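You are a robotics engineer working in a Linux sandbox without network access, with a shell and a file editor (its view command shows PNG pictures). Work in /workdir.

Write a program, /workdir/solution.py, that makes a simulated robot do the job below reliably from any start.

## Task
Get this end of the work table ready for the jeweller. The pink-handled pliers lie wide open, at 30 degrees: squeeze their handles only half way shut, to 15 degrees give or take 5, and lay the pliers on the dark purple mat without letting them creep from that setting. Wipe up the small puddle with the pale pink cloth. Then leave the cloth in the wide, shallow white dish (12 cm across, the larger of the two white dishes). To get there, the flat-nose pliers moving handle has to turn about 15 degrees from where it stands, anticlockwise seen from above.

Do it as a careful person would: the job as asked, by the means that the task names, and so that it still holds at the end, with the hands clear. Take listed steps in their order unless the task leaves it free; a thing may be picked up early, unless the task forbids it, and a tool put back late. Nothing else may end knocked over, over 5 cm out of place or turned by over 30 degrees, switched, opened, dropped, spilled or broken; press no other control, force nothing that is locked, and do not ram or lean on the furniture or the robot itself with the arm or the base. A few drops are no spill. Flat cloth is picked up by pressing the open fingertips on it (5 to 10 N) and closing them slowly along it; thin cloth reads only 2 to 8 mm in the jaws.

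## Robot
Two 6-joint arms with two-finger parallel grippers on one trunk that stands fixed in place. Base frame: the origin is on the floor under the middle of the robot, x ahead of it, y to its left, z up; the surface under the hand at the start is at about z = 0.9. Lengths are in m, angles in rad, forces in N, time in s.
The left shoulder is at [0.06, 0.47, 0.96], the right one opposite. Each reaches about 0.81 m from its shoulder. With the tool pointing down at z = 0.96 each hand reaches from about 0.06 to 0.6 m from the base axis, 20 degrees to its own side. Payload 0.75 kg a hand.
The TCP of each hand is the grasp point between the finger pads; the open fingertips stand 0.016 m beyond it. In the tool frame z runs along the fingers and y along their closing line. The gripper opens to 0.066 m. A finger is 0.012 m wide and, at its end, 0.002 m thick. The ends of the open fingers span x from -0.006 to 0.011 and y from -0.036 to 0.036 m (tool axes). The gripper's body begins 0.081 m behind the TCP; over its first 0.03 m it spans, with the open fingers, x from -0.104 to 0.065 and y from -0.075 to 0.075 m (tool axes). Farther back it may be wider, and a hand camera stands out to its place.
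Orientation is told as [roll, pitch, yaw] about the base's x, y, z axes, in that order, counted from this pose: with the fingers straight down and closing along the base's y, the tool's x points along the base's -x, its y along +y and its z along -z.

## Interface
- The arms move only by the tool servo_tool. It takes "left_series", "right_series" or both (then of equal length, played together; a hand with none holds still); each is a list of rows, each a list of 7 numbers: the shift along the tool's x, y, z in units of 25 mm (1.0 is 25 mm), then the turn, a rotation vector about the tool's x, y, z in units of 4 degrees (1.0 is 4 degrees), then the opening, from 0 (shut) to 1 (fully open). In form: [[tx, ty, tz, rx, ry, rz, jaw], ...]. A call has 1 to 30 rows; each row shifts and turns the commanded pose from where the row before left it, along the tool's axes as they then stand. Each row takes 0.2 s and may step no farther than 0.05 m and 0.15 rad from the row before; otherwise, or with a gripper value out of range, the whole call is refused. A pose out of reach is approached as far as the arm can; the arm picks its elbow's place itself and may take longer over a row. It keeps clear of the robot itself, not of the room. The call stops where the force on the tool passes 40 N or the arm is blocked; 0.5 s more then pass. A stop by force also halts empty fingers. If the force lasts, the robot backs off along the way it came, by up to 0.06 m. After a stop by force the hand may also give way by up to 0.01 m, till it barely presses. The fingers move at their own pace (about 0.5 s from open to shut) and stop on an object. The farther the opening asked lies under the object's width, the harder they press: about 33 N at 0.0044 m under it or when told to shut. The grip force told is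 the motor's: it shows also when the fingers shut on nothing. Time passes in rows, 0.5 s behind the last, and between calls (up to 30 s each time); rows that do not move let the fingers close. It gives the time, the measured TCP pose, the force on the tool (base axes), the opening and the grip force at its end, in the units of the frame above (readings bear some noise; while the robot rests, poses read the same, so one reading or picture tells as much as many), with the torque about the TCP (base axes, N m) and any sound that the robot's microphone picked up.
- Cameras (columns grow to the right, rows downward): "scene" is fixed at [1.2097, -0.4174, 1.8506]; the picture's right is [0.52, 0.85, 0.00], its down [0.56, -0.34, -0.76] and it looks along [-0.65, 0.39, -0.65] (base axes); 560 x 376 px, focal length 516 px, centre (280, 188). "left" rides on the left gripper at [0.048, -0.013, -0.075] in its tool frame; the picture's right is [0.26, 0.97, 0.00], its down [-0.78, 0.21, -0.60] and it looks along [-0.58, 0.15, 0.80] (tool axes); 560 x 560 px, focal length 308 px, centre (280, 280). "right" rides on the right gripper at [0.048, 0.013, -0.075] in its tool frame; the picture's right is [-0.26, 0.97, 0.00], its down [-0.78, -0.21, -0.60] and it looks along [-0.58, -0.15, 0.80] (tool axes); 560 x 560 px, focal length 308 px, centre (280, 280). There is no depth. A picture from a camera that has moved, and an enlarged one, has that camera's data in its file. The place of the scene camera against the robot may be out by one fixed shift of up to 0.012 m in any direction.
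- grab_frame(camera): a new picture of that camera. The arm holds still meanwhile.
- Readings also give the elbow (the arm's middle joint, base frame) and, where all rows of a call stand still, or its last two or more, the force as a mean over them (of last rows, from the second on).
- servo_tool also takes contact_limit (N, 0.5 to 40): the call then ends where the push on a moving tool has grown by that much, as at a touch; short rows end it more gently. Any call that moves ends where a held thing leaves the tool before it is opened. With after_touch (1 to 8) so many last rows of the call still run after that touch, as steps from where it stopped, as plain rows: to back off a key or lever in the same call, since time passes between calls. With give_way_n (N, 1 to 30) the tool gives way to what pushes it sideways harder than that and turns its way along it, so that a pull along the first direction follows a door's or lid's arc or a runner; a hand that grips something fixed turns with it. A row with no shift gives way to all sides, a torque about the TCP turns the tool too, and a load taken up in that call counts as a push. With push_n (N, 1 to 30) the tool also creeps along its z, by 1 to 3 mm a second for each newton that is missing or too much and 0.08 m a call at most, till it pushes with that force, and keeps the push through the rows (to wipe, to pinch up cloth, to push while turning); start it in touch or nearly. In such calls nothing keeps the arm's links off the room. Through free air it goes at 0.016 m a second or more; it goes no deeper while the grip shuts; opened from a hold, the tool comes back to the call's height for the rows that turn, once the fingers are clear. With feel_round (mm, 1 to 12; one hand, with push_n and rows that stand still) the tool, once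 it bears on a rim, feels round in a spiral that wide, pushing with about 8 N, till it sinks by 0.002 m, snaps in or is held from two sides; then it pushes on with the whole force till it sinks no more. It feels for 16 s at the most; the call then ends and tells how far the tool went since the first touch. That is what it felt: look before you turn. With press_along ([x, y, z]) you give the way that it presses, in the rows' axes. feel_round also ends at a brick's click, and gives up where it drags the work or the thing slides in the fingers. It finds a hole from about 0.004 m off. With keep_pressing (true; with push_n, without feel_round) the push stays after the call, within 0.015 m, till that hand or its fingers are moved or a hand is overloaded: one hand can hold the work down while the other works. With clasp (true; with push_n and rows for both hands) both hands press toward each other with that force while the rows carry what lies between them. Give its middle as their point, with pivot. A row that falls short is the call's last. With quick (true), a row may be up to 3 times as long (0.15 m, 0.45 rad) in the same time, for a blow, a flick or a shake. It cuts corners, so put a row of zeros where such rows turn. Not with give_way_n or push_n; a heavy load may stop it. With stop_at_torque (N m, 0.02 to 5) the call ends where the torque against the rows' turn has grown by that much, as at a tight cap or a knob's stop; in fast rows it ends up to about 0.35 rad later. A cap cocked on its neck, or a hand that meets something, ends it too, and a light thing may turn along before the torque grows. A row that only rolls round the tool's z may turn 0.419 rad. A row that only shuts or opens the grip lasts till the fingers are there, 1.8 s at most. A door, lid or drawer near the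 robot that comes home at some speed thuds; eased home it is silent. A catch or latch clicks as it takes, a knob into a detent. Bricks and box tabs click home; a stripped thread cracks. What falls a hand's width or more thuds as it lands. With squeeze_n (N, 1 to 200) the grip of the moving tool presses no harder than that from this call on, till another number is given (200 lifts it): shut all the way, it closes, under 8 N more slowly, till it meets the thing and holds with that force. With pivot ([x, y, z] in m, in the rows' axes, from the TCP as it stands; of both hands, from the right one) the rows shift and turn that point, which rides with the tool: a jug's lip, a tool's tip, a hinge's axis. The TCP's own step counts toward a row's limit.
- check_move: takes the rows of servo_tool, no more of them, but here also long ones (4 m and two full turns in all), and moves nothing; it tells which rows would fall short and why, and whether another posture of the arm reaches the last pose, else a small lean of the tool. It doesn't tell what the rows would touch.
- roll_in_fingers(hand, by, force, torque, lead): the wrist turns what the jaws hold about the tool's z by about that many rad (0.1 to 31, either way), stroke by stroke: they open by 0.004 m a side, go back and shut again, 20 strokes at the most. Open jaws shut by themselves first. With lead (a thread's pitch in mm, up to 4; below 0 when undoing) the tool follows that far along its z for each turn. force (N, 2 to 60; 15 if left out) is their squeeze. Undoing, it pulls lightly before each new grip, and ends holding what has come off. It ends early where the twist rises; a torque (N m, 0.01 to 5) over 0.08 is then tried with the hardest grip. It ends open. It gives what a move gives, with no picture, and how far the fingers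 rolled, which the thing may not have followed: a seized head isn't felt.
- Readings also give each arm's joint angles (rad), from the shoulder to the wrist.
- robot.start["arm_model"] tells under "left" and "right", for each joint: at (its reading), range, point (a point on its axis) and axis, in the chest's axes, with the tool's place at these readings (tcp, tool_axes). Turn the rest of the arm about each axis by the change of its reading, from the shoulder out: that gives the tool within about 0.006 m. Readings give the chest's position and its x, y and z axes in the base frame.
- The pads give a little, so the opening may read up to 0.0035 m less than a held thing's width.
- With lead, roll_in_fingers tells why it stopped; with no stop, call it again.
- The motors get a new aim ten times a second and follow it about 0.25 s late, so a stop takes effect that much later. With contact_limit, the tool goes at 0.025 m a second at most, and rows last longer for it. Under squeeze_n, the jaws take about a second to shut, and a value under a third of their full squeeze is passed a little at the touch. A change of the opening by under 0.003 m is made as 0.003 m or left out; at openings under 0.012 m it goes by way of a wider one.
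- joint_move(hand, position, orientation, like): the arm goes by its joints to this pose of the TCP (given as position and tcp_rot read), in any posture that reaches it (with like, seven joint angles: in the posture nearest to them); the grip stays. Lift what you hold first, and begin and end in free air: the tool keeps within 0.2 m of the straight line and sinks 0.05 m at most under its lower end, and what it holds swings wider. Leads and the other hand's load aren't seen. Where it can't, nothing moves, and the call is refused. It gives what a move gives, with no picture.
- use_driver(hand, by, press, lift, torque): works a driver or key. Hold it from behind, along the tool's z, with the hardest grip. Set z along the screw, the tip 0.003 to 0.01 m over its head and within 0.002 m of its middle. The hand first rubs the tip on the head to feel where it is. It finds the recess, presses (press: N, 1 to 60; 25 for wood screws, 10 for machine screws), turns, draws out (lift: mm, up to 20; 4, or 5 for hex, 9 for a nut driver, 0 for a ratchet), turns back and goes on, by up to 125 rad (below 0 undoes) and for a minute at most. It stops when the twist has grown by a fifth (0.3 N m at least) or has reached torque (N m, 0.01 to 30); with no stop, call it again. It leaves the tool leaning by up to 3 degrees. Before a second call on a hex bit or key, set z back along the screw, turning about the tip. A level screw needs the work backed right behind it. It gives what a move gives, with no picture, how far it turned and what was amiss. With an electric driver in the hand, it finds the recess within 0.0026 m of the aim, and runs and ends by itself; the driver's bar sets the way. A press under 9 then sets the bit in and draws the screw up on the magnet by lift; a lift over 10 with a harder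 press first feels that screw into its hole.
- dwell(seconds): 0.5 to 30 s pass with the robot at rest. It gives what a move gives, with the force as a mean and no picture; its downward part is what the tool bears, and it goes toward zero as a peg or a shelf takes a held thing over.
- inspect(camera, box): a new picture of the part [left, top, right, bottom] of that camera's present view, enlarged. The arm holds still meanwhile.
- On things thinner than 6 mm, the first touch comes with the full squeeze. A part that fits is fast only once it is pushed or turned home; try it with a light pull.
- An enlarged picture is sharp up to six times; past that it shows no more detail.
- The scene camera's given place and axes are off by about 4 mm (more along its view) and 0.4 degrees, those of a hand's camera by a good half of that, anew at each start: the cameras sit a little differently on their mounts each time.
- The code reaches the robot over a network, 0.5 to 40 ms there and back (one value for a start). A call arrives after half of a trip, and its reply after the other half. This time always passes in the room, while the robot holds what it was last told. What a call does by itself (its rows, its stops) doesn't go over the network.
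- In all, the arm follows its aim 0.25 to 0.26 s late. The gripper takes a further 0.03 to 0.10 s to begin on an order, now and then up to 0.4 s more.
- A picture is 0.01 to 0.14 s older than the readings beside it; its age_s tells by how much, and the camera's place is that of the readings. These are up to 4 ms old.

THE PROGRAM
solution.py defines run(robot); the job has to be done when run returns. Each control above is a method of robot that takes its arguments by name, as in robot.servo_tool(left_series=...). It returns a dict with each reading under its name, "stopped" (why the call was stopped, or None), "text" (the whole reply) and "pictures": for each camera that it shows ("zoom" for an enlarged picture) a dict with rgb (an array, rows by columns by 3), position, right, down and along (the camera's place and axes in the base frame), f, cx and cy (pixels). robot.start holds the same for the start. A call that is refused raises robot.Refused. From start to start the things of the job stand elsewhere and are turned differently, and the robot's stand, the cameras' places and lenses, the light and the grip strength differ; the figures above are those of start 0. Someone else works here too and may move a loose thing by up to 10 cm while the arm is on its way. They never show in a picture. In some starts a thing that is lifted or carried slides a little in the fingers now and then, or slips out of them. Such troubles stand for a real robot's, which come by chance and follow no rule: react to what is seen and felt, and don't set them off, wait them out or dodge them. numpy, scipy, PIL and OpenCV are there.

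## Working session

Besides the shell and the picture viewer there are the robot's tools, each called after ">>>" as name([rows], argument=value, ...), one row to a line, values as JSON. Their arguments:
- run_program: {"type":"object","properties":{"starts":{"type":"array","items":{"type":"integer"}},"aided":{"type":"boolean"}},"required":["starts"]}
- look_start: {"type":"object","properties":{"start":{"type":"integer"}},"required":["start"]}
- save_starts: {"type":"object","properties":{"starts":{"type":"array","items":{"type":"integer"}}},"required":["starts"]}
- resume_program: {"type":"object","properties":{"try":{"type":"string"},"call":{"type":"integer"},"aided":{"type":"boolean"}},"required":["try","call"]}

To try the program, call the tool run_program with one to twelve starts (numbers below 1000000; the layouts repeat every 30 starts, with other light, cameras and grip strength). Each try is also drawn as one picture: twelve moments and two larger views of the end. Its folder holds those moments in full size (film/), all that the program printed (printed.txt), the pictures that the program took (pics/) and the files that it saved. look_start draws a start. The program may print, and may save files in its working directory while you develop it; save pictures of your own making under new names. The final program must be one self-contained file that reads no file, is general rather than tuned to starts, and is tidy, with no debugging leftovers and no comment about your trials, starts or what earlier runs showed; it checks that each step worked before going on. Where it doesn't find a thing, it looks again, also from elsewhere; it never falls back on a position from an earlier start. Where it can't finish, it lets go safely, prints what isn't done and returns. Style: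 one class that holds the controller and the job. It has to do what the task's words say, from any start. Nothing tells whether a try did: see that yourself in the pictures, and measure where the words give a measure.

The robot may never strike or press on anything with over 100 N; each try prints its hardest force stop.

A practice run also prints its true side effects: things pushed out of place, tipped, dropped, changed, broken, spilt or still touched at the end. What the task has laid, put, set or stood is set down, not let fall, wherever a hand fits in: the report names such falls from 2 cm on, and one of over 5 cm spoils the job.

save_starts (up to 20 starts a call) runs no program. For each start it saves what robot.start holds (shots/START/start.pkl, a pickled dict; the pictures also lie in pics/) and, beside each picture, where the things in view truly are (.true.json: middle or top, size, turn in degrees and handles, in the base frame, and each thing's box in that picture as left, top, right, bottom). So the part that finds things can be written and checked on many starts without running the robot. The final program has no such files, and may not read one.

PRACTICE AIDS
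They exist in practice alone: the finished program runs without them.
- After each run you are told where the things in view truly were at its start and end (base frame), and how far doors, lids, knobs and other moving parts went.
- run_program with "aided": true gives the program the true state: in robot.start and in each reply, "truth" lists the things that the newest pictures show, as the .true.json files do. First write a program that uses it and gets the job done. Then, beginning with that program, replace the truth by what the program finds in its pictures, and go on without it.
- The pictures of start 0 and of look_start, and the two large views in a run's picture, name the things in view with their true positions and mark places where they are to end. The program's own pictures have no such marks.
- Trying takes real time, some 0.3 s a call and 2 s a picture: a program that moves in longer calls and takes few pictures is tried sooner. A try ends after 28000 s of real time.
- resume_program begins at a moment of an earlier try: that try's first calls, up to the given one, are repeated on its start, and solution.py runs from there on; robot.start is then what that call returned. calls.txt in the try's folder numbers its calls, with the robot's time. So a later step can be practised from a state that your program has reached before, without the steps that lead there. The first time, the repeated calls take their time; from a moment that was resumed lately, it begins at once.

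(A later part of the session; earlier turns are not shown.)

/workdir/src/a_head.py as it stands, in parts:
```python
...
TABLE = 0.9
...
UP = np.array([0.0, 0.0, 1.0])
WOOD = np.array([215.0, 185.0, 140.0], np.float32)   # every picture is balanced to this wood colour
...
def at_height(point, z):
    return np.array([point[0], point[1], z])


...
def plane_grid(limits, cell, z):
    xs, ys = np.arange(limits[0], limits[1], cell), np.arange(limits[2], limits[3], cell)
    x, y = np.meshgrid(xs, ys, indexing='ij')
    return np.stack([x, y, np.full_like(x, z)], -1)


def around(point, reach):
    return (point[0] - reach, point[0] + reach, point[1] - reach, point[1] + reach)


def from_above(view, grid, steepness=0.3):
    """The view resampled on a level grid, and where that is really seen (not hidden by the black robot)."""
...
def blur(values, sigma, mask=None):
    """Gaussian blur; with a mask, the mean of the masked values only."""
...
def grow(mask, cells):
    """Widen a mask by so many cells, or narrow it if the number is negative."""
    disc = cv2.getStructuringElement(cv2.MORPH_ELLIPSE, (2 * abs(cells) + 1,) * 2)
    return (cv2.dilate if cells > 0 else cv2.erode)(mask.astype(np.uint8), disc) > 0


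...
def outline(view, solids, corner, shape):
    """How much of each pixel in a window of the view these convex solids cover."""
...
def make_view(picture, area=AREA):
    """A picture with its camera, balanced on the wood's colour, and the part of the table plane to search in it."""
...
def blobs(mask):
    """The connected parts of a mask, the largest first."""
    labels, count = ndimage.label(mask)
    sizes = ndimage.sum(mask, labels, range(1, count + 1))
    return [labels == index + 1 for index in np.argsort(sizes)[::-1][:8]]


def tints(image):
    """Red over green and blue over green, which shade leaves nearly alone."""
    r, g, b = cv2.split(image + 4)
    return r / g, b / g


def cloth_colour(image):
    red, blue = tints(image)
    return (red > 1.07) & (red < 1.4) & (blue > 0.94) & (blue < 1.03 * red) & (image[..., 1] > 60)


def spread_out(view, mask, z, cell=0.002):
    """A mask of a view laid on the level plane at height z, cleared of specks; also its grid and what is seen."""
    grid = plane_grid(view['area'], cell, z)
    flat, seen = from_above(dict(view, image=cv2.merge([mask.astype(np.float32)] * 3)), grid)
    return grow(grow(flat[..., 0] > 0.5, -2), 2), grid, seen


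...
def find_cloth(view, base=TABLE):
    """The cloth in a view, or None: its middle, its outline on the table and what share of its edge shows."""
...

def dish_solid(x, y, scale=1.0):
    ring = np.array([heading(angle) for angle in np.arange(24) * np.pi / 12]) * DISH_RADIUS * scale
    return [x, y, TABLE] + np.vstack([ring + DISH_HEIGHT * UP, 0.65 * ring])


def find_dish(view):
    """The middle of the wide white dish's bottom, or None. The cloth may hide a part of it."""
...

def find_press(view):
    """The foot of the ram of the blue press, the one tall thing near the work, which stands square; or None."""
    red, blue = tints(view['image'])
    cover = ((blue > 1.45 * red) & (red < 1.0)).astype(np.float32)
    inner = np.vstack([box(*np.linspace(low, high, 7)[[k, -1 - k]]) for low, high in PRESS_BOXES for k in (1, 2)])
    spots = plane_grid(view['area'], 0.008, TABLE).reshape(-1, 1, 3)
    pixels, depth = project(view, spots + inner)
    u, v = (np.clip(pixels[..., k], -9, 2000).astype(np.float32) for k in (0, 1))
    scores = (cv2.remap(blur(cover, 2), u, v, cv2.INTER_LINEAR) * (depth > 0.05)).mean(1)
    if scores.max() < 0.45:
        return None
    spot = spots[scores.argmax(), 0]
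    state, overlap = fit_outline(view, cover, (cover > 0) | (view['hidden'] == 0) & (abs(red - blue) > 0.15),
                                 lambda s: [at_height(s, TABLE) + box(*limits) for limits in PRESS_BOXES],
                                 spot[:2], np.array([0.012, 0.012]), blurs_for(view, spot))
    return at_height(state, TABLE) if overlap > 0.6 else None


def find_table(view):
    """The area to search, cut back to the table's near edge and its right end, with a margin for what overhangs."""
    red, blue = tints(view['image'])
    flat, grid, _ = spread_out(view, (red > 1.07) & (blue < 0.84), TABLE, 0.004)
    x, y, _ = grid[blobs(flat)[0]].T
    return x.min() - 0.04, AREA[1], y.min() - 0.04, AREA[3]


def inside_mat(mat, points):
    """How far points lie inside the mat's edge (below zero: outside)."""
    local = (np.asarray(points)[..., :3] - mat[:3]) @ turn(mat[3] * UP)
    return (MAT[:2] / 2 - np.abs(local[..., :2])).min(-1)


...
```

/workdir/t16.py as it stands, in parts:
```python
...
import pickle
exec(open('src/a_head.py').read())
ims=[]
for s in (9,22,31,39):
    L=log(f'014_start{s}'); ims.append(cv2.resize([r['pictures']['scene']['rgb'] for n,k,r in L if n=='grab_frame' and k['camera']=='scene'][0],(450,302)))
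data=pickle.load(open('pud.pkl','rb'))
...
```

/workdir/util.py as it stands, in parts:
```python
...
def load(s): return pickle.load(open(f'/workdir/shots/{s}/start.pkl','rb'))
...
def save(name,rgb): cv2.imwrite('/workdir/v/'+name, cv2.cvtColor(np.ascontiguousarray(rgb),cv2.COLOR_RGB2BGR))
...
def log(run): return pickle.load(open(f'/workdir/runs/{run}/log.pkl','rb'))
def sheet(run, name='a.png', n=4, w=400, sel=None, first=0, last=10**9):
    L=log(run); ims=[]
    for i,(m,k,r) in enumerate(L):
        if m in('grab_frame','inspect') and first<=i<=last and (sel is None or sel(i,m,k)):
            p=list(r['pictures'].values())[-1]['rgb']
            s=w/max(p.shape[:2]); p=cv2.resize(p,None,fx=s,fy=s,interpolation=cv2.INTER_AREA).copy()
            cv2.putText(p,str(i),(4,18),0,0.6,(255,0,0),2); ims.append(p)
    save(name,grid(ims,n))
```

View /workdir/v/a.png

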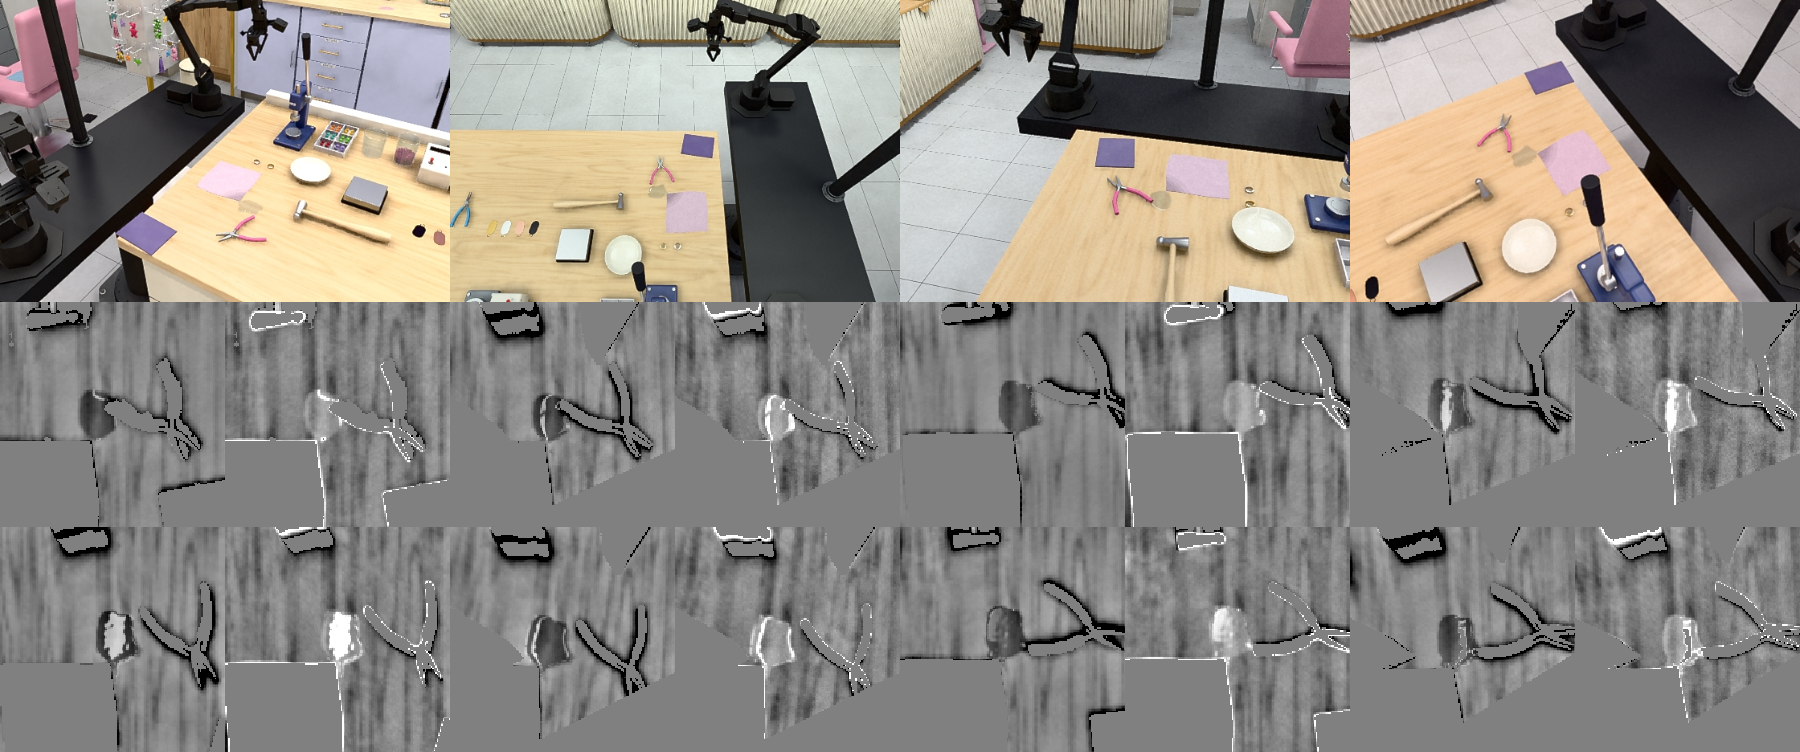

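```bash
cd /workdir && python3 - <<'EOF'
s=open('src/a_head.py').read()
k=s.index('def dish_solid(')
s=s[:k]+'''def cloth_overlap(view, cloth):
    """How well a view agrees with the outline that the cloth had in an earlier one."""
    flat, grid, seen = spread_out(view, cloth_colour(view['image']), cloth['middle'][2] + cloth['height'] / 2)
    corners = np.round((cloth['outline'] - grid[0, 0, :2])[:, ::-1] / 0.002).astype(np.int32)
    expected = cv2.fillConvexPoly(np.zeros(flat.shape, np.uint8), corners, 1) > 0
    return (flat & expected).sum() / (((flat | expected) & seen).sum() + 1)


def wetness(view, limits):
    """Points of the table, how much darker and less yellow than the wood round them they look, and which are bare.
    The grain, which is darker and more yellow, cancels out."""
    grid = plane_grid(limits, 0.002, TABLE)
    image, seen = from_above(view, grid)
    red, blue = tints(image)
    woody = seen & (red > 1.03) & (red < 1.3) & (blue > 0.66) & (blue < 0.92)
    glints = seen & (image[..., 1] > WOOD[1]) & (red < 1.1) & (blue > 0.8) & (blue < 1.02)
    glints &= ~grow(grow(glints & ~woody, -4), 8)
    bare = grow(woody | glints, -4)
    level = np.log(blue) - 0.4 * np.log(image[..., 1] + 4)
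    dry = bare & ~grow(level - blur(level, 20, bare) > 0.03, 2)
    return grid, blur(np.minimum(level - blur(level, 12, dry), 0.12), 1.0, bare) * bare, bare


def find_puddle(view):
    """The points of the table that the puddle covers, or None."""
    grid, wet, _ = wetness(view, view['area'])
    parts = blobs(grow(grow(grow(wet > 0.045, 3), -7), 4))
    part = max(parts, key=lambda part: wet[part].sum(), default=None)
    return None if part is None or not 0.0005 < part.sum() * 0.002 ** 2 < 0.008 else grid[part]


def find_drops(view, middle):
    """The points that are still wet round a place on the table; None if the place doesn't show well."""
    grid, wet, bare = wetness(view, around(middle, 0.15))
    distance = np.linalg.norm(grid - middle, axis=-1)
    if bare[distance < 0.04].mean() < 0.85:
        return None
    return grid[grow(grow(wet > 0.045, -1), 1) & (distance < 0.08)]


'''+s[k:]
s=s.replace('''def find_press(view):''','''def cloth_in_dish(view, dish):
    """Whether the cloth shows in the dish, with hardly any of it hanging over the rim."""
    cloth = find_cloth(view, dish[2])
    if cloth is None or np.linalg.norm(cloth['middle'] - dish) > 0.035:
        return False
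    solid = dish_solid(*dish[:2], 1.1)
    room = outline(view, [np.vstack([solid, solid[24:] + 0.06 * UP])], np.zeros(2), view['hidden'].shape) > 0.5
    parts = [part for part in blobs(grow(grow(cloth_colour(view['image']), -1), 1)) if (part & room).any()]
    return bool(parts) and room[np.any(parts, axis=0)].mean() > 0.92


def find_press(view):''')
s=s.replace("    if scores.max() < 0.45:\n        return None\n    spot =","    if scores.max() < 0.42:\n        return None\n    spot =")
s=s.replace("return at_height(state, TABLE) if overlap > 0.6 else None","return at_height(state, TABLE) if overlap > 0.55 else None")
s=s.replace('''def inside_mat(''','''def find_room(view, shoulders):
    """A bare place for the heaped cloth that both arms reach as easily as may be."""
    red, blue = tints(view['image'])
    bare, grid, _ = spread_out(view, (red > 1.03) & (blue > 0.66) & (blue < 0.88) | grow(cloth_colour(view['image']), 3),
                               TABLE)
    room = ndimage.distance_transform_edt(np.pad(bare, 1))[1:-1, 1:-1] * 0.002
    cost = np.max([np.linalg.norm(grid - shoulder, axis=-1) for shoulder in shoulders], 0) + 4 * np.maximum(0.08 - room, 0)
    return grid[np.unravel_index(cost.argmin(), cost.shape)]


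def inside_mat(''')
open('src/a_head.py','w').write(s)
EOF
cat > t17.py <<'EOF'
from util import log,load,truth,save,grid as ggrid
import pickle,time
exec(open('src/a_head.py').read())
np.set_printoptions(precision=0,suppress=True,linewidth=200)
def rep(p,C): return None if p is None else (((p.mean(0)-C)[:2]*1000).round().astype(int).tolist(),round(len(p)*0.04))
data=pickle.load(open('pud.pkl','rb'))
for s,(C,z1,z2,right) in data.items():
    area=find_table(make_view(load(s)['pictures']['scene']))
    L=log(f'014_start{s}'); big=[r['pictures']['zoom'] for n,k,r in L if n=='inspect'][0]
    print(s,[rep(find_puddle(make_view(p,area)),C) for p in (big,z1,z2,right)], [rep(find_drops(make_view(p,area),C+[0.105,-0.085,0]),C) for p in (z1,z2)], rep(find_drops(make_view(z1,area),C+[0.19,-0.03,0]),C))
for s in range(50):
    P=load(s)['pictures']['scene']; area=find_table(make_view(P)); v=make_view(P,area); C=find_cloth(v)['middle']
    print(s,rep(find_puddle(v),C),(find_room(v,np.array([[.06,.47,.96],[.06,-.47,.96]]))[:2]*1000),end='\n' if s%3==2 else ' | ')
L=log('012_start15')
for i in (3,10):
    v=make_view(L[i][2]['pictures']['zoom']); print(rep(find_drops(v,np.array([0.485,0.03,TABLE])),np.zeros(3)))
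L=log('013_start15')
for i in (3,6,8,10,13,15):
    v=make_view(list(L[i][2]['pictures'].values())[-1]); d=find_dish(v); c=find_cloth(v,0.904); print(i,None if d is None else (d*1000,cloth_in_dish(v,d)),c and (c['middle']*1000,round(c['height'],3)))
EOF
python3 t17.py
```

```text
1 [([104, -60], 18), ([104, -60], 18), ([106, -60], 17), ([101, -66], 19)] [None, None] ([126, -58], 6)
12 [([109, -91], 30), ([109, -91], 30), ([109, -91], 30), ([102, -66], 31)] [([109, -91], 31), ([109, -91], 31)] ([134, -77], 4)
22 [([113, -79], 29), ([113, -79], 28), ([113, -79], 28), ([115, -70], 31)] [([113, -79], 29), ([113, -79], 30)] ([190, -46], 17)
31 [([102, -84], 20), ([102, -84], 20), ([102, -84], 20), ([100, -72], 20)] [None, None] None
34 [([101, -65], 27), ([101, -65], 28), ([101, -64], 28), ([114, -70], 31)] [([101, -65], 28), ([101, -65], 29)] ([133, -52], 7)
39 [([118, -67], 27), ([118, -67], 28), ([118, -67], 28), ([120, -67], 31)] [([118, -67], 28), ([118, -67], 28)] ([175, -41], 21)
40 [([108, -70], 28), ([108, -70], 28), ([108, -70], 28), ([324, 334], 20)] [None, None] ([193, -32], 19)
47 [([116, -75], 28), ([117, -75], 28), ([116, -75], 28), ([106, -77], 26)] [None, None] ([143, -62], 11)
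7 [([107, -57], 23), ([108, -58], 22), ([108, -58], 22), ([331, 306], 44)] [None, None] ([163, -39], 12)
9 [([221, 268], 23), ([116, -93], 27), ([116, -93], 27), ([117, -68], 30)] [None, None] ([146, -76], 5)
0 ([333, 378], 64) [328.   0.] | 1 None [374.   0.] | 2 ([326, 375], 63) [348.   0.]
3 ([-14, 496], 39) [326.   0.] | 4 ([111, -78], 28) [326.   0.] | 5 ([79, 523], 25) [342.   0.]
6 ([118, -70], 19) [344.   0.] | 7 ([114, -69], 23) [388.   0.] | 8 ([111, -75], 28) [334.   0.]
9 ([81, -385], 74) [390.   0.] | 10 None [324.   0.] | 11 ([320, 368], 23) [330.   8.]
12 None [326.   0.] | 13 ([116, -74], 22) [346.   0.] | 14 ([192, 509], 75) [364.   0.]
15 ([370, -35], 39) [340.   8.] | 16 ([112, -76], 25) [382.   0.] | 17 ([114, -75], 28) [344.   0.]
18 ([115, -77], 30) [386.   0.] | 19 ([111, -74], 27) [344.   0.] | 20 None [374.   0.]
21 ([253, -366], 14) [346.   0.] | 22 ([111, -76], 29) [346. 100.] | 23 ([342, 378], 60) [350.   0.]
24 ([38, 516], 14) [326.   0.] | 25 None [328.   0.] | 26 ([112, -76], 24) [340.   0.]
27 ([100, 505], 46) [346.   0.] | 28 ([0, 503], 32) [348.   0.] | 29 ([115, -77], 29) [318.   0.]
30 ([363, -29], 64) [344.   0.] | 31 ([113, -73], 20) [386.   0.] | 32 ([110, -79], 18) [336.   0.]
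33 ([113, -76], 32) [332.   0.] | 34 ([112, -74], 27) [378.  -2.] | 35 ([113, -75], 29) [336.   0.]
36 ([341, 374], 51) [332.   0.] | 37 ([120, 526], 43) [324.   0.] | 38 None [330.   0.]
39 ([111, -76], 28) [388.  -2.] | 40 ([89, -73], 28) [438.   0.] | 41 ([112, -77], 30) [370.   0.]
42 ([114, -73], 30) [392.   0.] | 43 ([330, -21], 21) [344.   0.] | 44 ([111, -77], 24) [346.   0.]
45 ([113, -75], 29) [334.   8.] | 46 ([112, -76], 29) [390.   0.] | 47 ([112, -75], 28) [346.   0.]
48 ([112, -76], 29) [374.   0.] | 49 ([113, -74], 28) [358.   0.] | None
([-9223372036854775808, -9223372036854775808], 0)
3 (array([624., 262., 904.]), False) (array([529., 343., 904.]), np.float64(0.042))
6 (array([624., 262., 904.]), False) (array([594., 292., 904.]), np.float64(0.044))
8 (array([624., 262., 904.]), np.True_) (array([631., 263., 904.]), np.float64(0.047))
10 (array([624., 262., 904.]), np.True_) (array([632., 260., 904.]), np.float64(0.045))
13 (array([789., 227., 904.]), False) (array([630., 266., 904.]), np.float64(0.043))
15 (array([624., 262., 904.]), np.True_) (array([631., 260., 904.]), np.float64(0.045))/workdir/t17.py:5: RuntimeWarning: Mean of empty slice.
  def rep(p,C): return None if p is None else (((p.mean(0)-C)[:2]*1000).round().astype(int).tolist(),round(len(p)*0.04))
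numpy/_core/_methods.py:136: RuntimeWarning: invalid value encountered in divide
  ret = um.true_divide(
/workdir/t17.py:5: RuntimeWarning: invalid value encountered in cast
  def rep(p,C): return None if p is None else (((p.mean(0)-C)[:2]*1000).round().astype(int).tolist(),round(len(p)*0.04))
```

```bash
cd /workdir && cat > t18.py <<'EOF'
from util import log,load,truth,save,grid as ggrid
exec(open('src/a_head.py').read())
ims=[]
def both(v,area,tag):
    g,wet,bare=wetness(v,area); im=from_above(v,g)[0]
    w=np.clip(60+wet*1600,0,255); w=cv2.merge([w*bare+40*~bare,w*bare,w*bare]).astype(np.uint8)
    o=np.vstack([np.clip(im,0,255).astype(np.uint8)[::-1,::-1],w[::-1,::-1]]).copy(); cv2.putText(o,str(tag),(4,16),0,0.6,(255,0,0),2); return o
A=(0.22,0.8,-0.4,0.5)
for s in (0,1,10,12,15,21,43,38):
    P=load(s)['pictures']['scene']; area=find_table(make_view(P)); ims.append(both(make_view(P,area),A,s))
save('a.png',ggrid(ims,4))
EOF
python3 t18.py
```

```text
Traceback (most recent call last):
  File "/workdir/t18.py", line 10, in <module>
    P=load(s)['pictures']['scene']; area=find_table(make_view(P)); ims.append(both(make_view(P,area),A,s))
                                                                              ~~~~^^^^^^^^^^^^^^^^^^^^^^^
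  File "/workdir/t18.py", line 6, in both
    w=np.clip(60+wet*1600,0,255); w=cv2.merge([w*bare+40*~bare,w*bare,w*bare]).astype(np.uint8)
                                    ~~~~~~~~~^^^^^^^^^^^^^^^^^^^^^^^^^^^^^^^^^
cv2.error: OpenCV(4.12.0) /io/opencv/modules/core/src/merge.dispatch.cpp:130: error: (-215:Assertion failed) mv[i].size == mv[0].size && mv[i].depth() == depth in function 'merge'
```

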